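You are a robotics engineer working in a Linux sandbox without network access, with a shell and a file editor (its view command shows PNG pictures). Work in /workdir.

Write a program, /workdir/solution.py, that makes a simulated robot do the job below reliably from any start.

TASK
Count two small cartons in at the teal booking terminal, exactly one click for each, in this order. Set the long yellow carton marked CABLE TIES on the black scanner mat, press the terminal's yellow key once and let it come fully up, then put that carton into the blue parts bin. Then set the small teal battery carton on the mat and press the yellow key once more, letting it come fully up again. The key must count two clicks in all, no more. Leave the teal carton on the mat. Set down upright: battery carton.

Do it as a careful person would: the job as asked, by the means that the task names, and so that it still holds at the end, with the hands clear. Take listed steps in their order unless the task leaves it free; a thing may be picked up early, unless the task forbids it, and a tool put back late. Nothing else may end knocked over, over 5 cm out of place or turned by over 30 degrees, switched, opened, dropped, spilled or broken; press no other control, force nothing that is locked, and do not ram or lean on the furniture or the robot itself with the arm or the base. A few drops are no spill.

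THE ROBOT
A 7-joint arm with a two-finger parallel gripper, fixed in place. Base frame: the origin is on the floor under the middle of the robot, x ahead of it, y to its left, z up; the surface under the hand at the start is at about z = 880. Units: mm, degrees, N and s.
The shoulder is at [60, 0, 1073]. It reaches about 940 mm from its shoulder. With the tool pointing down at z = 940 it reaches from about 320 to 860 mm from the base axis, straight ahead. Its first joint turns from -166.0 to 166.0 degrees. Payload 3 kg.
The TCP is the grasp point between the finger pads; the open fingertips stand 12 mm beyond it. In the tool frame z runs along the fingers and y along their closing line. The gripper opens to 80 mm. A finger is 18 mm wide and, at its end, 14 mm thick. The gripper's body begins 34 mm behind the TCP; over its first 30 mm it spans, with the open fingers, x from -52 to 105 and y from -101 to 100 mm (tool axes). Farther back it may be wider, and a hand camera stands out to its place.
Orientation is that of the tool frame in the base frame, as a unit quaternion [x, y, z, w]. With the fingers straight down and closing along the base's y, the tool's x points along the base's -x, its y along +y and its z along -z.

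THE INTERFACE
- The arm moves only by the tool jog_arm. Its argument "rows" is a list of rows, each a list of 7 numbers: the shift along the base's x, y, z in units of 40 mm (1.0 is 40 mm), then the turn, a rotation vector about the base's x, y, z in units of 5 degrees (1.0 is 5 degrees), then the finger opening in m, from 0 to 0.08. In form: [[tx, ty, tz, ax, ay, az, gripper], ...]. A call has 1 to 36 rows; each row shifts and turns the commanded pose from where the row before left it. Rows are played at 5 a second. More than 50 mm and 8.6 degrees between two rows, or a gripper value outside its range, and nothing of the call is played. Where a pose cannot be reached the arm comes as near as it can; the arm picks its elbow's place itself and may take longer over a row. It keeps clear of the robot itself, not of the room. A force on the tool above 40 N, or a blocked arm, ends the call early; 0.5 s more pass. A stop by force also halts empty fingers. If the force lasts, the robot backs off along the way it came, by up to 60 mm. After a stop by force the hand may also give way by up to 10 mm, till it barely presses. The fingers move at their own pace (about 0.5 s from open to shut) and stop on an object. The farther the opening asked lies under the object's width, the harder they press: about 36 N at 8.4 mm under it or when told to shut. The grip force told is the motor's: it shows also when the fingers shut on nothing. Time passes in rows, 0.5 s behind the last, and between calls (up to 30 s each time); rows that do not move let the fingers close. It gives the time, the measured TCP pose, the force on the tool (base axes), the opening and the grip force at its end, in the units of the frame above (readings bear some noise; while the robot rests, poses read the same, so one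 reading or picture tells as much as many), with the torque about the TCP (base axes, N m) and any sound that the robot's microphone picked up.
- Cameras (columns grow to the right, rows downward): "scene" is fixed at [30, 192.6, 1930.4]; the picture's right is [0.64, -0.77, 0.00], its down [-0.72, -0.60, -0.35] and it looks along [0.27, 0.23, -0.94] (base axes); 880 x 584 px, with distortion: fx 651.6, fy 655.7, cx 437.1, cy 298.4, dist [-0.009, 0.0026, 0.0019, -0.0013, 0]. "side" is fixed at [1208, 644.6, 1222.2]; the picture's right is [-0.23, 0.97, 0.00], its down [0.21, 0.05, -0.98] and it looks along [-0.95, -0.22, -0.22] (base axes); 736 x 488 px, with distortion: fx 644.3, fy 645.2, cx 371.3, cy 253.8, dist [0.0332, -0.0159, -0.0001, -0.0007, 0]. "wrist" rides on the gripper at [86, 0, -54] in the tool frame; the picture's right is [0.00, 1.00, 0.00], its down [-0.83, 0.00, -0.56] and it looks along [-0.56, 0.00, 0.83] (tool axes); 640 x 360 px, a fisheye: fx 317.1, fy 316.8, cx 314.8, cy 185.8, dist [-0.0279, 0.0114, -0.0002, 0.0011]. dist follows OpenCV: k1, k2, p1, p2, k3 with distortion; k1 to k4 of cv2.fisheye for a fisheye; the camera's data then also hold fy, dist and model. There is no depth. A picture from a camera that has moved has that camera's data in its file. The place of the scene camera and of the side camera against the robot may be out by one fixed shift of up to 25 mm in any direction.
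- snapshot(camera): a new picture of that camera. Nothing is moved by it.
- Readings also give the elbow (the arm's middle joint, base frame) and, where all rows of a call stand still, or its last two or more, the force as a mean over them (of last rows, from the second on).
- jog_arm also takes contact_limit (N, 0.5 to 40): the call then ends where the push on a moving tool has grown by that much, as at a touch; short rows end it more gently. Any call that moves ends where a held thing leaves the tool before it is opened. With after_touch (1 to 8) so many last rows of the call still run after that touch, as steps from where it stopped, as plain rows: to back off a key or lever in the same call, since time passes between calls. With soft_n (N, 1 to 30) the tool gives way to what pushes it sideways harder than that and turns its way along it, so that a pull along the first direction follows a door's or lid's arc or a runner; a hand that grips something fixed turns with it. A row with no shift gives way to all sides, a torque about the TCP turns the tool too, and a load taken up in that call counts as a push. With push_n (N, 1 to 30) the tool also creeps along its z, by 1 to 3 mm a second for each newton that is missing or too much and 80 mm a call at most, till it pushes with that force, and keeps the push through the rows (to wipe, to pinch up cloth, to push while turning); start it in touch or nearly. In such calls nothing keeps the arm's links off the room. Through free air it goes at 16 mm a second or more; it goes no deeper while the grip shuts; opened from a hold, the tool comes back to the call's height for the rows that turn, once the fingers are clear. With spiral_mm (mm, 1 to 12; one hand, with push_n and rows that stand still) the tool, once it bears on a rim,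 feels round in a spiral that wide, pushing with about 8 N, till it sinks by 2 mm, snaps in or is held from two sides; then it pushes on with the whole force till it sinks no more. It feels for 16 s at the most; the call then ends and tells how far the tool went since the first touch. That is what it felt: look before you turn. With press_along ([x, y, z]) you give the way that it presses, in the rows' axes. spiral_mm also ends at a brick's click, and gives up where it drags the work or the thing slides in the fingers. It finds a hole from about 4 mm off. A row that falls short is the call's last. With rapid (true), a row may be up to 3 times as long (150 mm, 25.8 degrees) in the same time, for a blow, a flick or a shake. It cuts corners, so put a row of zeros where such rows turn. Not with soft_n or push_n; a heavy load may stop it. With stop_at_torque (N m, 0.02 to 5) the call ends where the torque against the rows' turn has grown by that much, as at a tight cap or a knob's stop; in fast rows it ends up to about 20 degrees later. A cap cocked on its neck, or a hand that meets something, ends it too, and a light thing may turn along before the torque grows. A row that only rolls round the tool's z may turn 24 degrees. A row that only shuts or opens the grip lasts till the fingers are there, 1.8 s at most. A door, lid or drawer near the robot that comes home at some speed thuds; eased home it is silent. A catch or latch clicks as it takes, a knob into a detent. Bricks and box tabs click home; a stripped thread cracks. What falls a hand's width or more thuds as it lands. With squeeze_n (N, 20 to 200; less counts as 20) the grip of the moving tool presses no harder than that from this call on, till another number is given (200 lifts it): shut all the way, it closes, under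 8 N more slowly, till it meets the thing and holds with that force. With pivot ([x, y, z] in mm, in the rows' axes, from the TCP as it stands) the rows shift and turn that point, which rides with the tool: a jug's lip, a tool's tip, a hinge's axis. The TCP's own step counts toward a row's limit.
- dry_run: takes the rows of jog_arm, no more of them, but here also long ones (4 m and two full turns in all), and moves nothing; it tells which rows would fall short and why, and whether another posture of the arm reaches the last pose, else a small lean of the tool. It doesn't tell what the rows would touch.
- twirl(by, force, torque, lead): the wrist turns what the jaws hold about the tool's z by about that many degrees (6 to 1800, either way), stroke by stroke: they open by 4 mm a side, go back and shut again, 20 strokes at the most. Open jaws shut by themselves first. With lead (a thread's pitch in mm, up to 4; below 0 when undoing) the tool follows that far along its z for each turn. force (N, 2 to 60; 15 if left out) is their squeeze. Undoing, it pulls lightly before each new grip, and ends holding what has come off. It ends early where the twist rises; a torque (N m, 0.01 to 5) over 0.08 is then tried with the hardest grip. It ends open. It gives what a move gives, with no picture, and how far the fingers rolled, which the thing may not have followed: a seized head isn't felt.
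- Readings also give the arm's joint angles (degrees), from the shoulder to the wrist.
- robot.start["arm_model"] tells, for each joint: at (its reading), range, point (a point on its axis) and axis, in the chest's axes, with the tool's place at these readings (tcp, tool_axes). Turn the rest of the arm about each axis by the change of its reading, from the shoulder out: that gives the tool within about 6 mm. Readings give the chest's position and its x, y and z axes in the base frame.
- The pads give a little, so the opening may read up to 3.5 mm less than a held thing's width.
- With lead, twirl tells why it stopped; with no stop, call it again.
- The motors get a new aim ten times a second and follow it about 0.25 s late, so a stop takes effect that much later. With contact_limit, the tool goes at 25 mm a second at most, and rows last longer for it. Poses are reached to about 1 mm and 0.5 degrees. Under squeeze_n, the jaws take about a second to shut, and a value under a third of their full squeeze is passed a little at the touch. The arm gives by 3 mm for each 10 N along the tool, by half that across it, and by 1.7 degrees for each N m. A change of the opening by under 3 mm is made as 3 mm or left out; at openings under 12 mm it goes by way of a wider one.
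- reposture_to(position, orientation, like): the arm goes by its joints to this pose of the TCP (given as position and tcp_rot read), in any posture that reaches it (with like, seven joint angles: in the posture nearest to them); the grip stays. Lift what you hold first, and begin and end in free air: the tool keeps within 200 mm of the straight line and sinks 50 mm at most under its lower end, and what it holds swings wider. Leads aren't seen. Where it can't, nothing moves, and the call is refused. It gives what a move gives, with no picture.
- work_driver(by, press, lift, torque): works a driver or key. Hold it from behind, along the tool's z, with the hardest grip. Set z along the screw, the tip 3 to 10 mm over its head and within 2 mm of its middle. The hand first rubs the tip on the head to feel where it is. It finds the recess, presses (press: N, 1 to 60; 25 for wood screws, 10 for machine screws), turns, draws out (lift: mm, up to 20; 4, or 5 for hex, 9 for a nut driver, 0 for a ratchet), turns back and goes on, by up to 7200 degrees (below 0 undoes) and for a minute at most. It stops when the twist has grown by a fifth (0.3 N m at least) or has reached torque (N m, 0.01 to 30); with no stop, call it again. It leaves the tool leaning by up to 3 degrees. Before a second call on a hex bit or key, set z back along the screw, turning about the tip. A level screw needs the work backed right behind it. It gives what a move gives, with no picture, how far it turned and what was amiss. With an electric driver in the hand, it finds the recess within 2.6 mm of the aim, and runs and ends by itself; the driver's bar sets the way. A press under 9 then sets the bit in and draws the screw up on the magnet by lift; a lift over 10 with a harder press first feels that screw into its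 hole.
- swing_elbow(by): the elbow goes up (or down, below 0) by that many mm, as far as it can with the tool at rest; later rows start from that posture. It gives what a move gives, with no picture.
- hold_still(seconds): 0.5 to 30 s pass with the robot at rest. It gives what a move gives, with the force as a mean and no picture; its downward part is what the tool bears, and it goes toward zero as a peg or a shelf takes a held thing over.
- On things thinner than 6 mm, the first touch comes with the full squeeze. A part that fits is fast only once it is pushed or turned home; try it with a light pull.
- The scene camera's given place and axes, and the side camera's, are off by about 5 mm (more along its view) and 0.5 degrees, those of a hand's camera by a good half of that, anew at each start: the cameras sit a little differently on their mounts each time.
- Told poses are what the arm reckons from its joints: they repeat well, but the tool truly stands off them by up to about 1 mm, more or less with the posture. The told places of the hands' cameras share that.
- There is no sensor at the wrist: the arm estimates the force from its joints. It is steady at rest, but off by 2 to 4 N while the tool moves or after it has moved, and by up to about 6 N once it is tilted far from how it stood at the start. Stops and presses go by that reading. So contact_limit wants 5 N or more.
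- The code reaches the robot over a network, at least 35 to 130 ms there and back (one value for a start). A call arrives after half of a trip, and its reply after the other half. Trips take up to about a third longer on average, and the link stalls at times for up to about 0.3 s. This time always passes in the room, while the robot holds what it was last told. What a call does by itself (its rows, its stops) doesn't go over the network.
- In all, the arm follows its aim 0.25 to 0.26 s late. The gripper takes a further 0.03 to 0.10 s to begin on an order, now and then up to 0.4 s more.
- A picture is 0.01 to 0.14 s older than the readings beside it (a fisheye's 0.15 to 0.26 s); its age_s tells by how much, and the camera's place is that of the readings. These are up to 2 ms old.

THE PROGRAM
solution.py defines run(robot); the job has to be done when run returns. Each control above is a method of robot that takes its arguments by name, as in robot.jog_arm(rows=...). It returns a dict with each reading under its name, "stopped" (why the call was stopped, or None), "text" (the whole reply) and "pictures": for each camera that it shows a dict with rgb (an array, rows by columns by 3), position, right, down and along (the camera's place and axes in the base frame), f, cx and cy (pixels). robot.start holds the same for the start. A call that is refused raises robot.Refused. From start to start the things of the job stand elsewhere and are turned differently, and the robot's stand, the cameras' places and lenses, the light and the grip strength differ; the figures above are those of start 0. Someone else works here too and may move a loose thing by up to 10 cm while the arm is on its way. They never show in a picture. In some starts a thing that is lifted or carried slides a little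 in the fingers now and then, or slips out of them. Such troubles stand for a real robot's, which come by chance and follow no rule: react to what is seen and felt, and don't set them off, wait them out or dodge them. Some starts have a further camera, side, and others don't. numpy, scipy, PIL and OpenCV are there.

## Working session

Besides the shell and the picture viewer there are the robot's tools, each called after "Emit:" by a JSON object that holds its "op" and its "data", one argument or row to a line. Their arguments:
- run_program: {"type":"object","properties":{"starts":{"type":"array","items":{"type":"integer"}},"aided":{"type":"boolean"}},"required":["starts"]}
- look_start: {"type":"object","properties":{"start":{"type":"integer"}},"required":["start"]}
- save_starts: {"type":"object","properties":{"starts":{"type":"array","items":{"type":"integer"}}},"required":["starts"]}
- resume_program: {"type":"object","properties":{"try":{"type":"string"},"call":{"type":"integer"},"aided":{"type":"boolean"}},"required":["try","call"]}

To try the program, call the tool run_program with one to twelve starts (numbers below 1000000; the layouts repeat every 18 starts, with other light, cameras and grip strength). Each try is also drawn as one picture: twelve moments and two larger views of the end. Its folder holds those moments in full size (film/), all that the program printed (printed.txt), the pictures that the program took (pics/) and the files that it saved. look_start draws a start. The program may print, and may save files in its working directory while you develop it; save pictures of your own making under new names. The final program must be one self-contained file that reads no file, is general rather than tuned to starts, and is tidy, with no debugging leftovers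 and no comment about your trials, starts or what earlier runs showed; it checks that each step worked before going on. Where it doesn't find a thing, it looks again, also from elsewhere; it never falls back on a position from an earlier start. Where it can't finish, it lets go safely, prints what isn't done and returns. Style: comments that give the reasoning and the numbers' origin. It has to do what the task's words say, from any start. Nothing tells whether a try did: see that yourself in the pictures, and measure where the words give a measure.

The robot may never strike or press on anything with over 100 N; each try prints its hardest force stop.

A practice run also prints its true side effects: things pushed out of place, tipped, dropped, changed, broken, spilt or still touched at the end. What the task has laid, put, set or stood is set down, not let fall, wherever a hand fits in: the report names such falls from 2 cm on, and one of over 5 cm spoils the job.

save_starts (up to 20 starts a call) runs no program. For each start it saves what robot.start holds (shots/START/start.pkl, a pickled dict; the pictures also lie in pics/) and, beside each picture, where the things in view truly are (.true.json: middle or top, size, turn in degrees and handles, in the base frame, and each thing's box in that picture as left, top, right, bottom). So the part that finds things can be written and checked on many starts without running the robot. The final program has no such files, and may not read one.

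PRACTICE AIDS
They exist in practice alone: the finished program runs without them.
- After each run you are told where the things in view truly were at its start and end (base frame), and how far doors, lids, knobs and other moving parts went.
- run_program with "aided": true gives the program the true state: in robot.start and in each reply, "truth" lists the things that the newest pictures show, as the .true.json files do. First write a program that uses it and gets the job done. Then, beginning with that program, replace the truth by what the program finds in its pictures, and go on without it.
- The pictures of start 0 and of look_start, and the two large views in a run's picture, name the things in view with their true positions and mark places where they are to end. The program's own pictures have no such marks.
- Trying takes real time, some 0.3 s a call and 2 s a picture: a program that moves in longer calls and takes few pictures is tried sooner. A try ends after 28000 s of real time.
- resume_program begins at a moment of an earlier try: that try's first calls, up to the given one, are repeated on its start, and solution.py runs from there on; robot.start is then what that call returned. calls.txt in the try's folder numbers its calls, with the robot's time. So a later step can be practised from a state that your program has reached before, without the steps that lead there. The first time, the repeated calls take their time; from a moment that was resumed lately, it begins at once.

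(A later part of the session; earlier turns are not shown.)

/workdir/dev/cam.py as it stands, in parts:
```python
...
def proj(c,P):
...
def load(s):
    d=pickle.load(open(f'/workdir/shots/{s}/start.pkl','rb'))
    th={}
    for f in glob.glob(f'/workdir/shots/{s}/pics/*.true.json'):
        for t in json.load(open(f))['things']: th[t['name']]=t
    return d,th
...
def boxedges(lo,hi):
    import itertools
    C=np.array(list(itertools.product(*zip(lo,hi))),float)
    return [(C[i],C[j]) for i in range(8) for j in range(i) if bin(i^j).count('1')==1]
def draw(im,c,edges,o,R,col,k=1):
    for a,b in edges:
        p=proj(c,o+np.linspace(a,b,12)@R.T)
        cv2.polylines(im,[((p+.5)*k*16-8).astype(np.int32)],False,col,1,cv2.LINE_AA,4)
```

View /workdir/v/a.png

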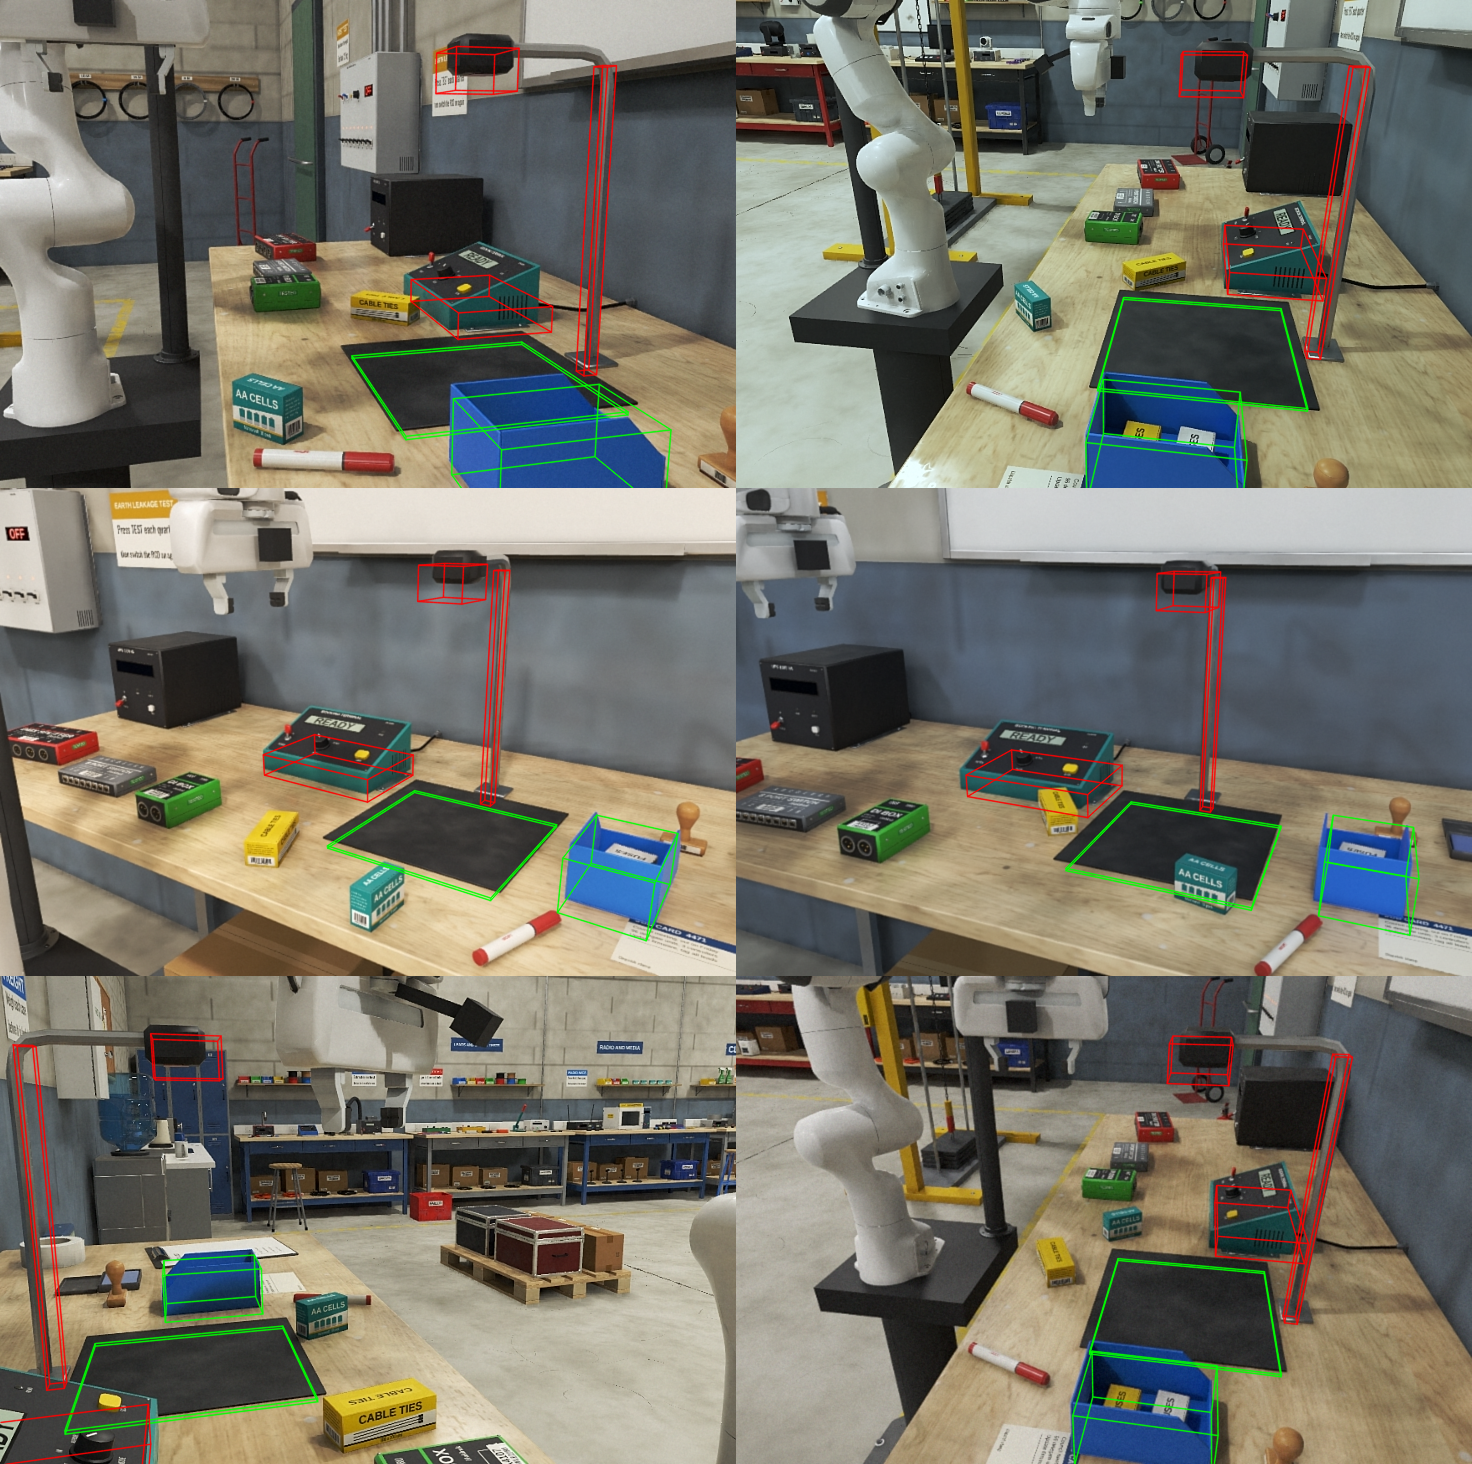

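```bash
cd /workdir/dev; cat >> cam.py <<'E'
from scipy.optimize import least_squares
from scipy.spatial.transform import Rotation as Rot
import itertools
def corners(t):
    a=np.radians(t['yaw']);R=Rot.from_euler('z',a).as_matrix()
    return np.array(t['centre'])+(np.array(list(itertools.product((-.5,.5),repeat=3)))*t['size'])@R.T
def moved(c,x):
    r=Rot.from_rotvec(np.radians(x[3:6])).as_matrix();c=dict(c)
    c['position']=c['position']+x[:3]
    for k in('right','down','along'):c[k]=r@c[k]
    return c
def truecam(s,cn,prior=np.zeros(3),sp=25):
    d,th=load(s);c=d['pictures'][cn]
    T=[t for t in json.load(open(f'/workdir/shots/{s}/pics/000_{cn}.true.json'))['things'] if 'box' in t and 'centre' in t]
    def res(x):
        cc=moved(c,x);r=[]
        for t in T:
            if 'size' in t:
                p=proj(cc,corners(t));r+=list(np.r_[p.min(0),p.max(0)]-t['box'])
            else:
                p=proj(cc,t['centre'])[0];b=np.array(t['box']);r+=list((p-(b[:2]+b[2:])/2)*.3)
        return np.r_[r,(x[:3]-prior)/sp*.5,x[3:]/.5*.5]
    o=least_squares(res,np.zeros(6),loss='soft_l1')
    return moved(c,o.x),o.x,np.abs(o.fun[:-6]).mean() if T else 0
E
python3 -c "
from cam import *
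np.set_printoptions(precision=1,suppress=True)
for s in range(18):
    print(s,end=' ')
    for cn in ('scene','side','wrist'):
        c,x,e=truecam(s,cn);print(cn,x,round(e,2),end=' ')
    print()
"
```

```text
0 scene [ 27.6 -15.4   0.7   0.7   0.8   0.5] 4.79 side [ 14.6   3.7 -23.2  -1.   -0.1   0.2] 0.97 wrist [ 0.   4.5  1.8 -0.6  0.1 -0.4] 2.09 
1 scene [17.3  0.4 -3.3  0.5 -0.   0.5] 0.82 side [  3.   -5.4 -10.2  -0.2   0.4  -0. ] 0.57 wrist [-7.6  6.2 -3.5 -0.8 -1.1 -0.2] 1.03 
2 scene [ -0.6  15.6 -17.4  -0.5   0.5  -0.4] 1.67 side [  3.9   6.4 -19.1  -1.    0.5  -0.2] 1.52 wrist [  1.6 -27.6  19.    1.7   0.5   1.6] 6.3 
3 scene [-25.7  17.4  14.2  -1.3  -1.9   0.3] 1.17 side [-4.2 24.  16.8  0.   0.6 -0.3] 10.82 wrist [-12.8  -7.5  -2.1   0.2  -1.5   1.1] 3.0 
4 scene [-18.7   9.6  -5.8  -0.1  -0.3   0.4] 0.46 side [ -9.2 -12.  -17.7   0.3  -0.1  -0.4] 1.13 wrist [-6.5 -9.7 -5.8  0.6 -0.6  0.5] 1.46 
5 scene [ 2.9 11.5 -1.5 -0.2 -0.1 -0.6] 0.72 side [ 7.4  2.7 -0.4  0.5 -0.5  0.1] 0.77 wrist [-17.4   0.9  -6.9   0.3  -1.9  -0.4] 2.97 
6 scene [-11.    7.4  -0.2   0.1  -0.5   0.8] 2.94 side [ -6.8  -3.9 -10.2  -0.1   0.2   0. ] 0.48 wrist [ -8.8   4.2 -23.1   1.1  -1.8  -0.6] 3.56 
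7 scene [-29.3  19.1   7.2  -1.1  -2.    0.6] 1.28 side [-11.8  -3.8 -16.3   0.1  -0.    0. ] 0.4 wrist [-20.7  -0.8  -7.8   0.1  -2.8   0.1] 1.35 
8 scene [  6.5  14.3 -20.1  -0.8  -0.2   0.6] 2.6 side [  2.2   9.1 -17.7  -0.4   0.1  -0.1] 0.59 wrist [ 20.4 -26.6  10.1   2.9   2.9   0.8] 4.67 
9 scene [ 1.7  1.7  8.4 -0.5  0.1 -0.3] 2.79 side [  2.4   3.8 -15.2  -0.4   0.1  -0.2] 4.33 wrist [-14.8   1.6  -7.8  -0.3  -2.1   0. ] 6.91 
10 scene [-4.3  1.8  4.4 -0.5  0.4 -0.2] 0.94 side [ -4.5  -0.6 -16.9  -0.3   0.3  -0.3] 0.41 wrist [-12.3 -14.1  -0.8   1.6  -0.6   1. ] 4.2 
11 scene [ 4.  24.4 11.9 -1.8 -0.2  0.6] 3.52 side [-7.9 -3.5 -4.7  0.4 -0.2  0.3] 17.97 wrist [-5.5  2.9 -5.8 -0.  -1.4  0.1] 2.69 
12 scene [-13.3   2.9  -2.7   0.2  -0.6   0.3] 0.55 side [ 6.6 -7.7 -8.2  0.5 -0.3 -0.5] 0.63 wrist [-3.7  1.6 -1.9 -0.1 -0.3  0.2] 1.35 
13 scene [-3.2  2.9  5.9  0.7 -0.1  0.2] 3.94 side [  5.6  -3.5 -10.   -0.    0.4   0.2] 0.61 wrist [-2.5  4.  -9.4 -1.2 -1.9 -0.3] 1.97 
14 scene [-9.3  3.2 -5.1 -0.2 -1.1 -0.2] 0.5 side [  4.9   3.2 -19.4  -0.2   0.1  -0.1] 0.47 wrist [-5.3  3.7  1.5 -0.3 -0.5  0. ] 0.73 
15 scene [ 3.   8.7 12.7 -0.8 -0.2  0.4] 1.47 side [ -8.7  -6.1 -11.8  -0.4  -0.6  -0.1] 0.65 wrist [ -4.2   6.7 -12.   -1.1  -2.    0.4] 3.77 
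16 scene [  9.2 -10.7  -5.5   0.6   0.7   0.2] 0.61 side [ -0.7 -16.2 -23.    0.7  -0.2  -0.6] 0.92 wrist [-1.  -7.5 -9.4  1.2 -0.5  0.1] 2.57 
17 scene [31.7 48.1 15.2 -2.7  1.4  1.3] 3.28 side [  2.2 -13.7 -26.3   0.4  -0.1  -0.2] 0.53 wrist [ 1.9 -2.  -5.8  0.6  0.1 -0.1] 2.01 
```

```bash
cd /workdir; cat > dev/base.py <<'E'
import numpy as np, pickle
from scipy.spatial.transform import Rotation as Rot
def toolR(xdir_deg, tilt=0.0):
    a=np.radians(xdir_deg); x=np.array([np.cos(a),np.sin(a),0]); z=np.array([0,0,-1.]); y=np.cross(z,x)
    return np.stack([x,y,z],1)@Rot.from_euler('y',tilt,degrees=True).as_matrix()
class A:
    def __init__(s,r): s.r=r; s.up(r.start); s.g=0.08; s.log=[]
    def up(s,o): s.o=o; s.p=np.array(o['position']); s.R=Rot.from_quat(o['tcp_rot']).as_matrix(); return o
    def rows(s,p,R,step=40,ang=7):
        d=np.array(p)-s.p; w=np.degrees(Rot.from_matrix(R@s.R.T).as_rotvec())
        n=int(max(1,np.ceil(np.linalg.norm(d)/step),np.ceil(np.linalg.norm(w)/ang)))
        return [list(d/n/40)+list(w/n/5)+[s.g]]*n
    def go(s,p,R=None,step=40,**k):
        rows=s.rows(p,s.R if R is None else R,step)
        o=s.up(s.r.jog_arm(rows=rows,**k)); print('GO',np.round(p,1),'->',o['text'].replace('\n',' | ')); return o
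    def snap(s,c='wrist'):
        o=s.r.snapshot(camera=c); s.log.append((c,o['pictures'][c],s.o['text'])); return o
    def save(s): pickle.dump(s.log,open('log.pkl','wb'))
E
cat dev/base.py > solution.py; cat >> solution.py <<'E'
def run(robot):
    a=A(robot)
    print([m for m in dir(robot) if not m.startswith('_')])
    o=a.go([100,400,1150],toolR(180)); print({k:(v if k!='pictures' else list(v)) for k,v in o.items()})
    o=a.snap(); print({k:(v if k!='pictures' else list(v)) for k,v in o.items()})
    a.go([150,520,1100],toolR(250,0)); a.snap()
    a.go([190,600,1020],toolR(270,0)); a.snap(); a.snap('side')
    a.go([190,560,1000],toolR(270,-20)); a.snap(); 
    a.go([300,380,1100],toolR(230,-40)); a.snap(); a.snap('side')
    a.go([420,380,1200],toolR(270,-80)); a.snap(); a.snap('side')
    a.go([520,380,1100],toolR(230,-10)); a.snap()
    a.go([640,480,1050],toolR(220,-15)); a.snap(); a.snap('side');a.snap('scene')
    a.go([680,500,1020],toolR(260,-25)); a.snap(); a.snap('side')
    o=robot.dry_run(rows=a.rows([800,600,940],toolR(260,-25)));print(o)
    o=robot.dry_run(rows=a.rows([700,500,940],toolR(260,-25)));print(o)
    a.go([640,400,1100],toolR(180,0)); a.snap(); a.snap('side')
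    a.go([640,400,1100],toolR(90,0)); a.snap(); a.snap('side')
    a.go([700,450,1100],toolR(90,20)); a.snap(); a.snap('side')
    a.save()
E
```

```text
(no output)
```

Emit:
{"op": "run_program", "data": {
  "starts": [0],
  "aided": true
}}

```text
start 0: the program ran to its end; ended at 27 s after 35 calls; force stops 0; side effects: none; picture: runs/002_start0/film.png
truly, at the start (base frame, mm): cable tie box middle [135.0, 452.0, 900.0], turned 47.0 degrees; scanner mat top [420.0, 578.0, 884.0], turned 0.0 degrees; booking terminal scan key middle [190.0, 660.0, 938.0], slid to -0.0 (shut 0.0, open 3.0); parts bin middle [700.0, 540.0, 920.0], turned 180.0 degrees; battery box middle [372.0, 278.0, 907.0], turned -177.0 degrees; tagged direct box middle [0.0, 378.0, 905.0], turned 0.0 degrees; booking terminal power switch middle [0.0, 667.0, 955.0], turned to 50.0 degrees (shut 0.0, open 50.0); tagged network switch middle [-230.0, 398.0, 895.0], turned 5.0 degrees; booking terminal mode dial middle [90.0, 662.0, 947.0], turned to 0.0 degrees (shut 0.0, open 100.0)
truly, at the end (base frame, mm): cable tie box middle [135.0, 452.0, 900.0], turned 47.0 degrees; scanner mat top [420.0, 578.0, 884.0], turned 0.0 degrees; booking terminal scan key middle [190.0, 660.0, 938.0], slid to -0.0 (shut 0.0, open 3.0); parts bin middle [700.0, 540.0, 920.0], turned 180.0 degrees; battery box middle [372.0, 278.0, 907.0], turned -177.0 degrees; box of fuses middle [700.0, 510.0, 898.0], turned 175.0 degrees; box of fuses middle [700.0, 570.0, 898.0], turned 173.0 degrees; job card middle [800.0, 418.0, 880.0], turned 0.0 degrees; marker pen middle [630.0, 338.0, 889.0], turned 70.0 degrees; rubber stamp middle [750.0, 698.0, 919.0], turned 0.0 degrees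; ink pad middle [880.0, 737.0, 888.0], turned 0.0 degrees
truly, parts that move: booking terminal scan key slides from 0 (shut) to 3 (open) mm: -0 at the start, -0 to -0 on the way, -0 at the end; booking terminal power switch turns from 0 (shut) to 50 (open) degrees: 50 at the start, 50 to 50 on the way, 50 at the end; booking terminal mode dial turns from 0 (shut) to 100 (open) degrees: 0 at the start, 0 to 0 on the way, 0 at the end
, 'yaw': 180.0, 'tilt': 0, 'foot_top_z': [880.0, 961.0]}, {'name': 'battery box', 'centre': [372.0, 278.0, 907.0], 'size': [75.0, 32.0, 54.0], 'yaw': -177.0, 'tilt': 0, 'foot_top_z': [880.0, 934.0]}, {'name': 'box of fuses', 'centre': [700.0, 510.0, 898.0], 'size': [60.0, 40.0, 30.0], 'yaw': 175.0, 'tilt': 0, 'foot_top_z': [883.0, 913.0]}, {'name': 'box of fuses', 'centre': [700.0, 570.0, 898.0], 'size': [60.0, 40.0, 30.0], 'yaw': 173.0, 'tilt': 0, 'foot_top_z': [883.0, 913.0]}, {'name': 'job card', 'centre': [800.0, 418.0, 880.0], 'size': [148.0, 105.0, 1.0], 'yaw': 0.0, 'tilt': 0, 'foot_top_z': [880.0, 881.0]}, {'name': 'marker pen', 'centre': [630.0, 338.0, 889.0], 'size': [135.0, 20.0, 18.0], 'yaw': 70.0, 'tilt': 0, 'foot_top_z': [880.0, 898.0]}, {'name': 'rubber stamp', 'centre': [750.0, 698.0, 919.0], 'size': [62.0, 32.0, 78.0], 'yaw': 0.0, 'tilt': 0, 'foot_top_z': [880.0, 958.0], 'handles': [[750.0, 698.0, 941.0]]}, {'name': 'ink pad', 'centre': [880.0, 737.0, 888.0], 'size': [110.0, 144.0, 16.0], 'yaw': 0.0, 'tilt': 0, 'foot_top_z': [880.0, 896.0]}], 'pictures': {}}
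GO [ 640  400 1100] -> t: 22.4 | position: [640.5, 400.3, 1099.2] | tcp_rot: [0.001, 1.0, -0.001, -0.003] | wrist_force: [0.5, 0.4, -0.1] | moment: [-0.16, 0.04, 0.04] | opening: 80.0 | finger_force: 0.0 | joint angles: [73.1, 43.3, -60.6, 71.6, 36.8, 85.2, 17.1] | elbow: [200.1, 215.0, 1275.3] | joints allow a turn about the tool's z of: [110.0, -240.0] | chest position: [0.0, -0.1, 1072.9] | chest axes: [[1.0, 0.0, -0.0001], [0.0, 1.0, 0.0], [0.0001, 0.0, 1.0]]
GO [ 640  400 1100] -> t: 25.8 | position: [640.2, 400.4, 1100.7] | tcp_rot: [0.707, 0.708, 0.001, 0.001] | wrist_force: [2.3, -1.6, 0.2] | moment: [0.09, 0.15, -0.03] | opening: 80.0 | finger_force: 0.1 | joint angles: [77.5, 49.9, -72.2, 71.4, 46.8, 88.9, 102.9] | elbow: [192.1, 235.0, 1257.2] | joints allow a turn about the tool's z of: [20.0, -330.0] | chest position: [-0.1, -0.1, 1072.9] | chest axes: [[1.0, 0.0, 0.0], [0.0, 1.0, 0.0], [0.0, 0.0, 1.0]]
GO [ 700  450 1100] -> t: 27.2 | position: [699.5, 450.0, 1100.2] | tcp_rot: [0.697, 0.696, 0.122, -0.121] | wrist_force: [0.0, -0.7, -2.1] | moment: [-0.06, -0.17, 0.08] | opening: 80.0 | finger_force: 0.0 | joint angles: [61.1, 52.7, -59.5, 57.1, 62.5, 84.4, 103.8] | elbow: [256.0, 208.1, 1230.9] | joints allow a turn about the tool's z of: [10.0, -320.0] | chest position: [-0.1, -0.1, 1072.9] | chest axes: [[1.0, -0.0001, 0.0001], [0.0001, 1.0, 0.0], [-0.0001, 0.0, 1.0]]
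```

```bash
cd /workdir; ls runs/002_start0 runs/002_start0/pics; cut -c1-420 runs/002_start0/printed.txt
```

```text
runs/002_start0:
calls.txt
film
film.png
log.pkl
pics
printed.txt
solution.py

runs/002_start0/pics:
000_scene.json
000_scene.png
000_side.json
000_side.png
000_wrist.json
000_wrist.png
002_wrist.json
002_wrist.png
004_wrist.json
004_wrist.png
007_wrist.json
007_wrist.png
008_side.json
008_side.png
010_wrist.json
010_wrist.png
012_wrist.json
012_wrist.png
013_side.json
013_side.png
016_wrist.json
016_wrist.png
017_side.json
017_side.png
019_wrist.json
019_wrist.png
021_wrist.json
021_wrist.png
023_side.json
023_side.png
024_scene.json
024_scene.png
026_wrist.json
026_wrist.png
027_side.json
027_side.png
032_wrist.json
032_wrist.png
033_side.json
033_side.png
035_wrist.json
035_wrist.png
036_side.json
036_side.png
038_wrist.json
038_wrist.png
039_side.json
039_side.png
['Refused', 'start']
GO [ 100  400 1150] -> t: 1.8 | position: [99.5, 399.5, 1150.4] | tcp_rot: [0.0, 1.0, 0.001, -0.001] | wrist_force: [1.2, 0.7, -0.6] | moment: [-0.12, 0.14, 0.08] | opening: 80.0 | finger_force: 0.1 | joint angles: [72.4, -28.9, 10.0, 135.3, 5.2, 73.3, 79.7] | elbow: [22.0, -74.0, 1389.1] | joints allow a turn about the tool's z of: [60.0, -330.0] | chest position: [-0.1, -0.1, 1072.9] | chest axes: [[1.0, 0.0, 0.0],
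{'stopped': None, 'text': "t: 1.8\nposition: [99.5, 399.5, 1150.4]\ntcp_rot: [0.0, 1.0, 0.001, -0.001]\nwrist_force: [1.2, 0.7, -0.6]\nmoment: [-0.12, 0.14, 0.08]\nopening: 80.0\nfinger_force: 0.1\njoint angles: [72.4, -28.9, 10.0, 135.3, 5.2, 73.3, 79.7]\nelbow: [22.0, -74.0, 1389.1]\njoints allow a turn about the tool's z of: [60.0, -330.0]\nchest position: [-0.1, -0.1, 1072.9]\nchest axes: [[1.0, 0.0, 0.0], [0.0, 
{'stopped': None, 'text': 'taken', 'taken': '', 'truth': [{'name': 'cable tie box', 'centre': [135.0, 452.0, 900.0], 'size': [110.0, 50.0, 40.0], 'yaw': 47.0, 'tilt': 0, 'foot_top_z': [880.0, 920.0]}, {'name': 'scanner mat', 'top': [420.0, 578.0, 884.0], 'size': [280.0, 280.0], 'yaw': 0.0}, {'name': 'booking terminal scan key', 'centre': [190.0, 660.0, 938.0], 'handles': [[190.0, 658.0, 942.0]], 'moves': 'slides', 'a
GO [ 150  520 1100] -> t: 4.7 | position: [150.3, 520.9, 1099.0] | tcp_rot: [-0.575, 0.818, 0.0, 0.004] | wrist_force: [0.6, -0.6, 0.9] | moment: [-0.03, 0.03, -0.16] | opening: 80.0 | finger_force: 0.0 | joint angles: [76.2, -4.5, 3.9, 119.7, 0.0, 64.6, 10.0] | elbow: [67.9, 57.1, 1395.0] | joints allow a turn about the tool's z of: [110.0, -220.0] | chest position: [-0.1, -0.2, 1072.9] | chest axes: [[1.0, 0.0, 0.0
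GO [ 190  600 1020] -> t: 6.0 | position: [190.1, 600.3, 1020.0] | tcp_rot: [-0.706, 0.708, -0.001, -0.003] | wrist_force: [0.5, -0.9, -0.5] | moment: [-0.06, -0.08, -0.12] | opening: 80.0 | finger_force: 0.2 | joint angles: [73.9, 14.2, 4.1, 107.5, -1.1, 58.6, -11.5] | elbow: [97.8, 153.0, 1358.8] | joints allow a turn about the tool's z of: [130.0, -200.0] | chest position: [-0.1, -0.1, 1072.9] | chest axes: [[1.0,
GO [ 190  560 1000] -> t: 7.3 | position: [189.9, 559.9, 1000.3] | tcp_rot: [-0.695, 0.697, 0.124, 0.125] | wrist_force: [0.5, 1.6, -3.3] | moment: [-0.22, 0.01, 0.03] | opening: 80.0 | finger_force: 0.1 | joint angles: [71.1, 2.5, 5.8, 133.4, 10.0, 24.6, -21.5] | elbow: [83.2, 93.0, 1385.0] | joints allow a turn about the tool's z of: [140.0, -180.0] | chest position: [-0.1, -0.1, 1072.9] | chest axes: [[1.0, 0.0, 0
GO [ 300  380 1100] -> t: 9.4 | position: [299.6, 379.2, 1099.5] | tcp_rot: [-0.398, 0.851, 0.145, 0.31] | wrist_force: [0.9, 0.8, -2.1] | moment: [-0.05, 0.08, -0.05] | opening: 80.0 | finger_force: 0.0 | joint angles: [50.7, -32.7, 7.2, 161.9, -7.0, 11.0, 14.5] | elbow: [-11.9, -71.9, 1383.1] | joints allow a turn about the tool's z of: [150.0, -270.0] | chest position: [0.0, -0.1, 1072.9] | chest axes: [[1.0, 0.0,
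GO [ 420  380 1200] -> t: 11.9 | position: [419.4, 380.9, 1200.2] | tcp_rot: [-0.542, 0.543, 0.455, 0.453] | wrist_force: [2.7, 0.8, -2.7] | moment: [0.22, 0.1, 0.21] | opening: 80.0 | finger_force: 0.0 | joint angles: [118.7, -70.3, -73.5, 148.5, -19.0, 2.4, -47.0] | elbow: [269.2, -215.9, 1201.9] | joints allow a turn about the tool's z of: [230.0, -200.0] | chest position: [0.0, -0.1, 1072.9] | chest axes: [[1.0, 
GO [ 520  380 1100] -> t: 15.2 | position: [519.7, 380.2, 1099.7] | tcp_rot: [-0.424, 0.901, 0.037, 0.078] | wrist_force: [0.3, 0.9, -0.9] | moment: [-0.15, 0.11, 0.0] | opening: 80.0 | finger_force: 0.0 | joint angles: [114.2, 9.5, -78.1, 113.9, 14.2, 55.2, -20.6] | elbow: [105.1, 96.1, 1381.8] | joints allow a turn about the tool's z of: [160.0, -190.0] | chest position: [-0.2, 0.0, 1072.9] | chest axes: [[1.0, 0.0
GO [ 640  480 1050] -> t: 16.9 | position: [641.3, 479.6, 1049.9] | tcp_rot: [-0.337, 0.933, 0.043, 0.121] | wrist_force: [0.1, -1.0, -0.2] | moment: [0.02, -0.14, -0.09] | opening: 80.0 | finger_force: 0.1 | joint angles: [78.1, 42.9, -54.1, 81.0, 40.2, 59.8, -20.2] | elbow: [177.0, 230.9, 1271.1] | joints allow a turn about the tool's z of: [140.0, -200.0] | chest position: [-0.2, -0.1, 1072.9] | chest axes: [[1.0,
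GO [ 680  500 1020] -> t: 19.1 | position: [679.9, 499.6, 1020.4] | tcp_rot: [-0.627, 0.747, 0.141, 0.169] | wrist_force: [0.3, -0.1, -1.3] | moment: [-0.07, 0.03, 0.01] | opening: 80.0 | finger_force: 0.0 | joint angles: [60.4, 45.4, -37.1, 72.2, 51.8, 59.0, -67.7] | elbow: [236.8, 211.3, 1248.2] | joints allow a turn about the tool's z of: [190.0, -150.0] | chest position: [-0.1, -0.1, 1072.9] | chest axes: [[1.0, 
{'stopped': None, 'text': 'would fall short: row 3, 4, 5 (row 3: the arm is stretched; short by 31.0 mm and 0.0 degrees; no clear posture reaches the last pose from here)', 'would fall short': 'row 3, 4, 5 (row 3: the arm is stretched; short by 31.0 mm and 0.0 degrees; no clear posture reaches the last pose from here)', 'truth': [{'name': 'cable tie box', 'centre': [135.0, 452.0, 900.0], 'size': [110.0, 50.0, 40.0], 
{'stopped': None, 'text': 'every row is in reach', 'every row is in reach': '', 'truth': [{'name': 'cable tie box', 'centre': [135.0, 452.0, 900.0], 'size': [110.0, 50.0, 40.0], 'yaw': 47.0, 'tilt': 0, 'foot_top_z': [880.0, 920.0]}, {'name': 'scanner mat', 'top': [420.0, 578.0, 884.0], 'size': [280.0, 280.0], 'yaw': 0.0}, {'name': 'booking terminal scan key', 'centre': [190.0, 660.0, 938.0], 'handles': [[190.0, 658.0
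GO [ 640  400 1100] -> t: 22.4 | position: [640.5, 400.3, 1099.2] | tcp_rot: [0.001, 1.0, -0.001, -0.003] | wrist_force: [0.5, 0.4, -0.1] | moment: [-0.16, 0.04, 0.04] | opening: 80.0 | finger_force: 0.0 | joint angles: [73.1, 43.3, -60.6, 71.6, 36.8, 85.2, 17.1] | elbow: [200.1, 215.0, 1275.3] | joints allow a turn about the tool's z of: [110.0, -240.0] | chest position: [0.0, -0.1, 1072.9] | chest axes: [[1.0, 0.0,
GO [ 640  400 1100] -> t: 25.8 | position: [640.2, 400.4, 1100.7] | tcp_rot: [0.707, 0.708, 0.001, 0.001] | wrist_force: [2.3, -1.6, 0.2] | moment: [0.09, 0.15, -0.03] | opening: 80.0 | finger_force: 0.1 | joint angles: [77.5, 49.9, -72.2, 71.4, 46.8, 88.9, 102.9] | elbow: [192.1, 235.0, 1257.2] | joints allow a turn about the tool's z of: [20.0, -330.0] | chest position: [-0.1, -0.1, 1072.9] | chest axes: [[1.0, 0.0
GO [ 700  450 1100] -> t: 27.2 | position: [699.5, 450.0, 1100.2] | tcp_rot: [0.697, 0.696, 0.122, -0.121] | wrist_force: [0.0, -0.7, -2.1] | moment: [-0.06, -0.17, 0.08] | opening: 80.0 | finger_force: 0.0 | joint angles: [61.1, 52.7, -59.5, 57.1, 62.5, 84.4, 103.8] | elbow: [256.0, 208.1, 1230.9] | joints allow a turn about the tool's z of: [10.0, -320.0] | chest position: [-0.1, -0.1, 1072.9] | chest axes: [[1.0, 
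```

```bash
cd /workdir; cat > dev/mont.py <<'E'
import sys,cv2,numpy as np,os
out,cols,sc=sys.argv[1],int(sys.argv[2]),float(sys.argv[3]);ims=[]
for f in sys.argv[4:]:
    im=cv2.imread(f);im=cv2.resize(im,None,fx=sc,fy=sc,interpolation=cv2.INTER_CUBIC if sc>1 else cv2.INTER_AREA);cv2.putText(im,os.path.basename(f)[:14],(5,18),0,.6,(0,0,255),2);ims.append(im)
h=max(i.shape[0] for i in ims);w=max(i.shape[1] for i in ims)
ims=[np.pad(i,((0,h-i.shape[0]),(0,w-i.shape[1]),(0,0))) for i in ims]
while len(ims)%cols:ims.append(np.zeros_like(ims[0]))
cv2.imwrite(out,np.vstack([np.hstack(ims[i:i+cols]) for i in range(0,len(ims),cols)]))
E
P=runs/002_start0/pics; python3 dev/mont.py v/a.png 2 1.2 $P/{007,010,012,016,019,021,026,038}_wrist.png; python3 dev/mont.py v/b.png 2 1 $P/{008,023,027,033,036,039}_side.png
```

```text
(no output)
```

View /workdir/v/a.png

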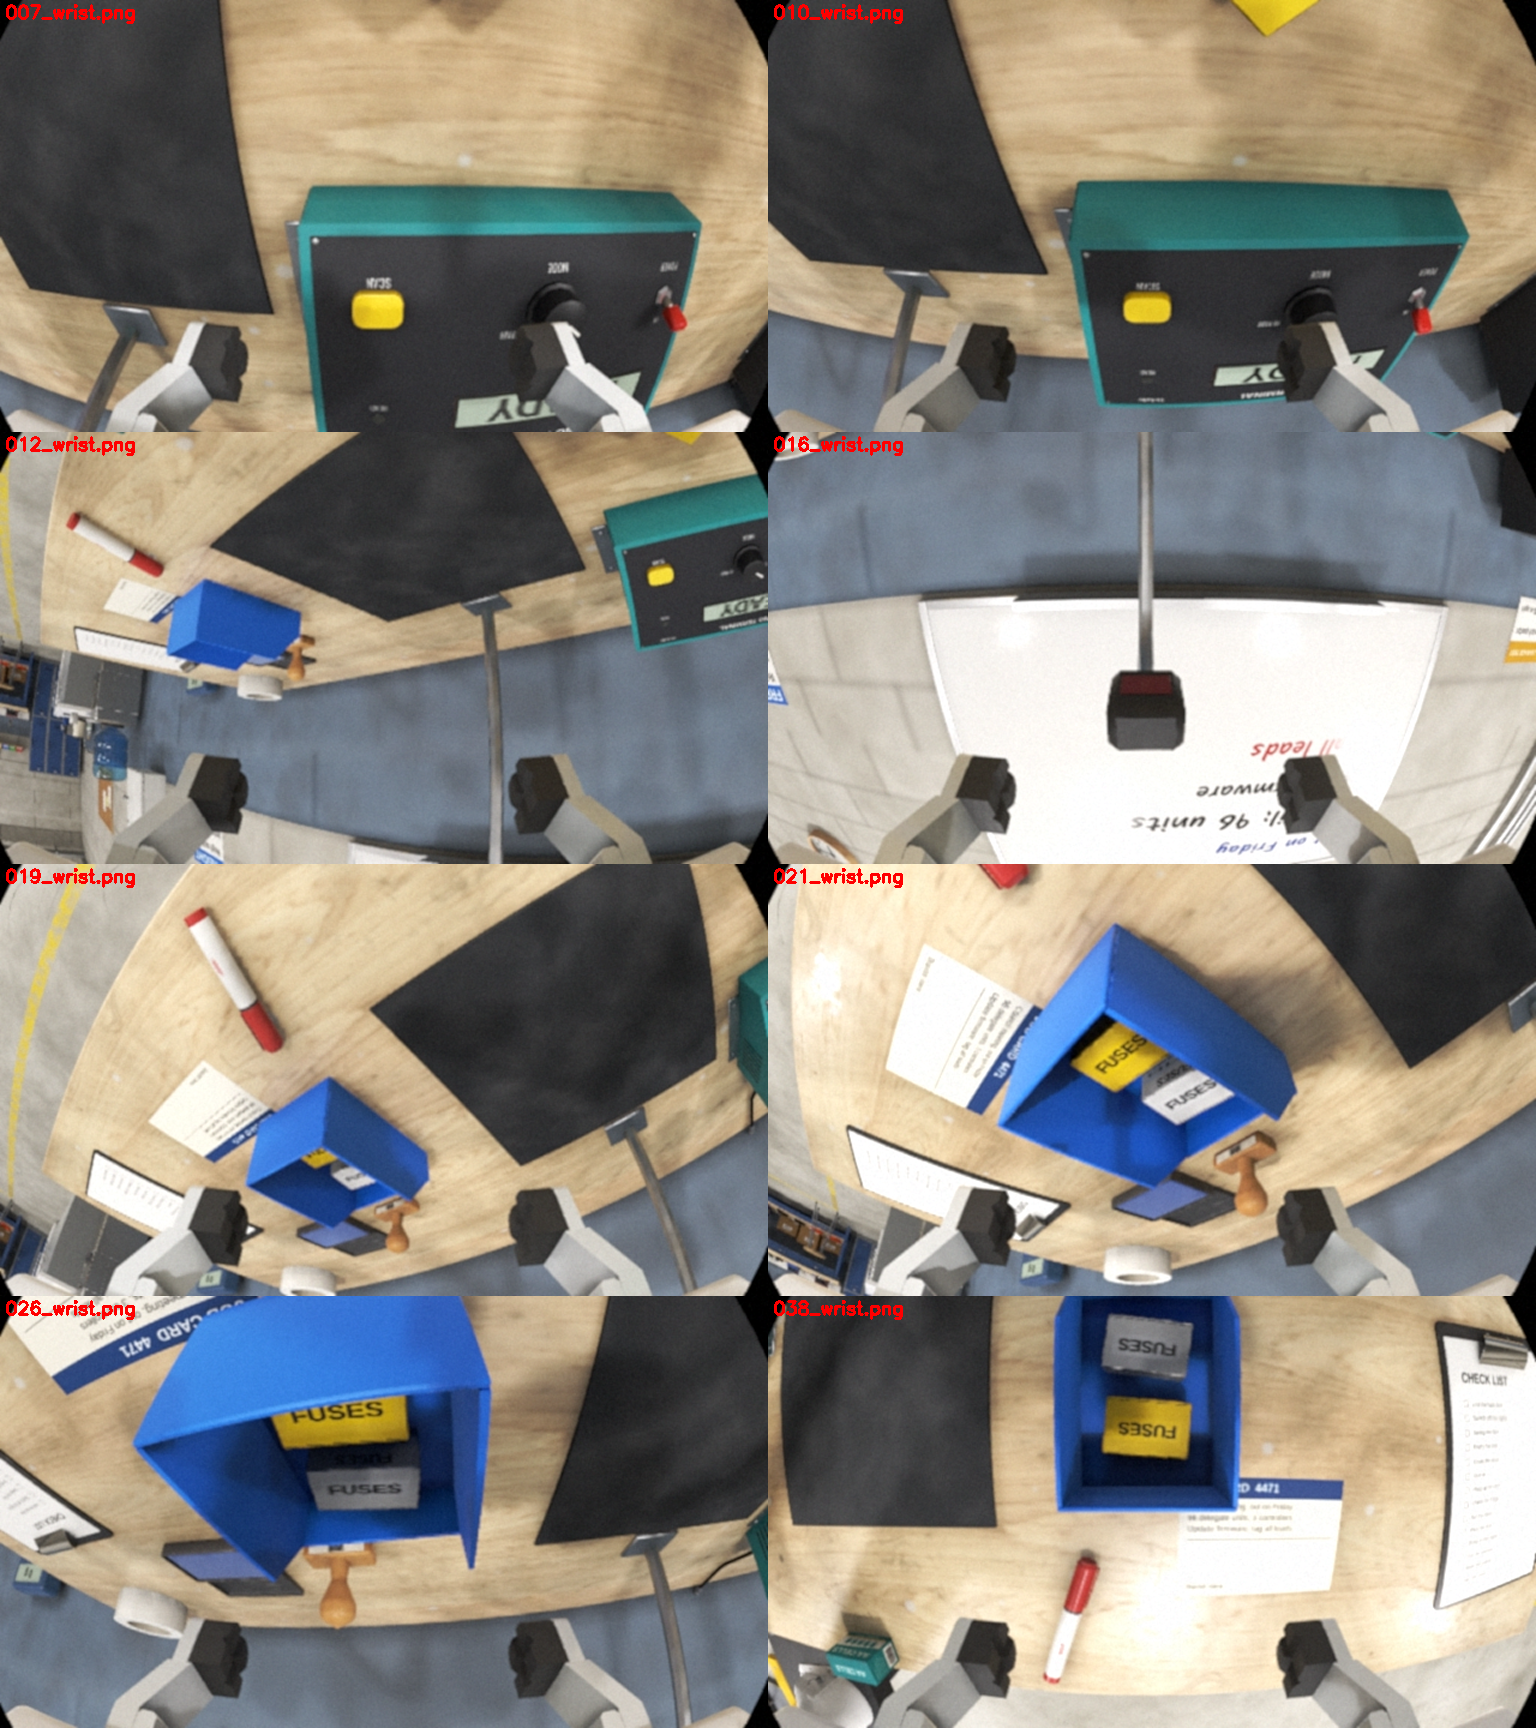

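View /workdir/v/b.png

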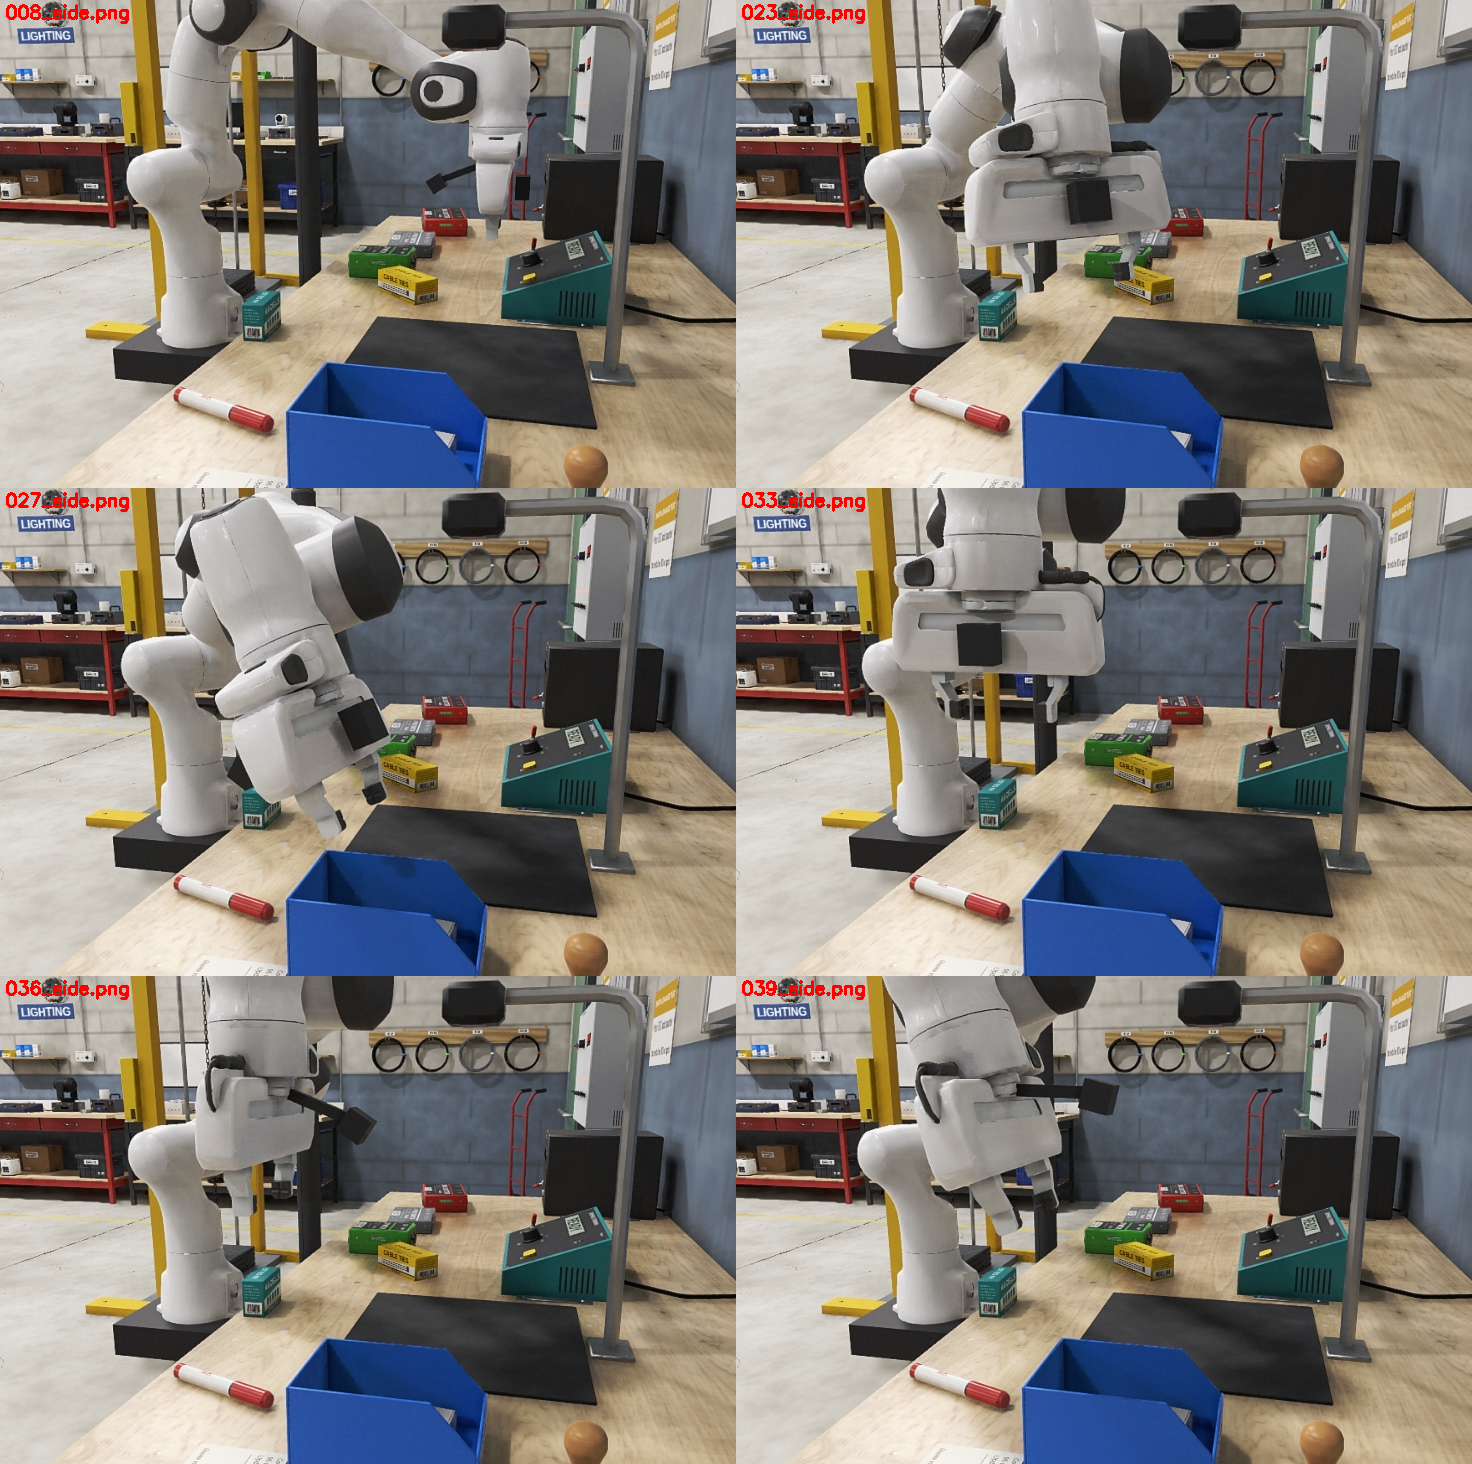

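```bash
cd /workdir/dev; cat > g2.py <<'E'
from cam import *
L=pickle.load(open('../runs/002_start0/log.pkl','rb'))
W=[p for c,p,t in L if c=='wrist']
o=np.array([420,578,0.]);R=np.eye(3)
def prism(prof,u0,u1):
    e=[];n=len(prof)
    for i in range(n):
        a,b=prof[i],prof[(i+1)%n]
        for u in(u0,u1): e.append((np.array([u,*a],float),np.array([u,*b],float)))
        e.append((np.array([u0,*a],float),np.array([u1,*a],float)))
    return e
binm=prism([(-118,880),(-118,961),(6,961),(42,925),(42,880)],225,335)
term=prism([(42,880),(42,920),(202,980),(202,880)],-450,-190)
head=boxedges((-35,-40,1285),(35,40,1335))+boxedges((-10,172,880),(10,192,1320))
tiles=[]
for i in (2,3,4,5,6,7,8,11):
    c=W[i];k=1.4
    im=cv2.resize(cv2.cvtColor(c['rgb'],cv2.COLOR_RGB2BGR),None,fx=k,fy=k,interpolation=cv2.INTER_CUBIC)
    for m in (binm,term,head,boxedges((-150,-150,880),(150,150,884)),boxedges((-243,68,940),(-217,92,944))): draw(im,c,m,o,R,(0,0,255),k)
    tiles.append(im)
cv2.imwrite('../v/a.png',np.vstack([np.hstack(tiles[i:i+2]) for i in (0,2,4,6)]))
E
python3 g2.py
```

```text
(no output)
```

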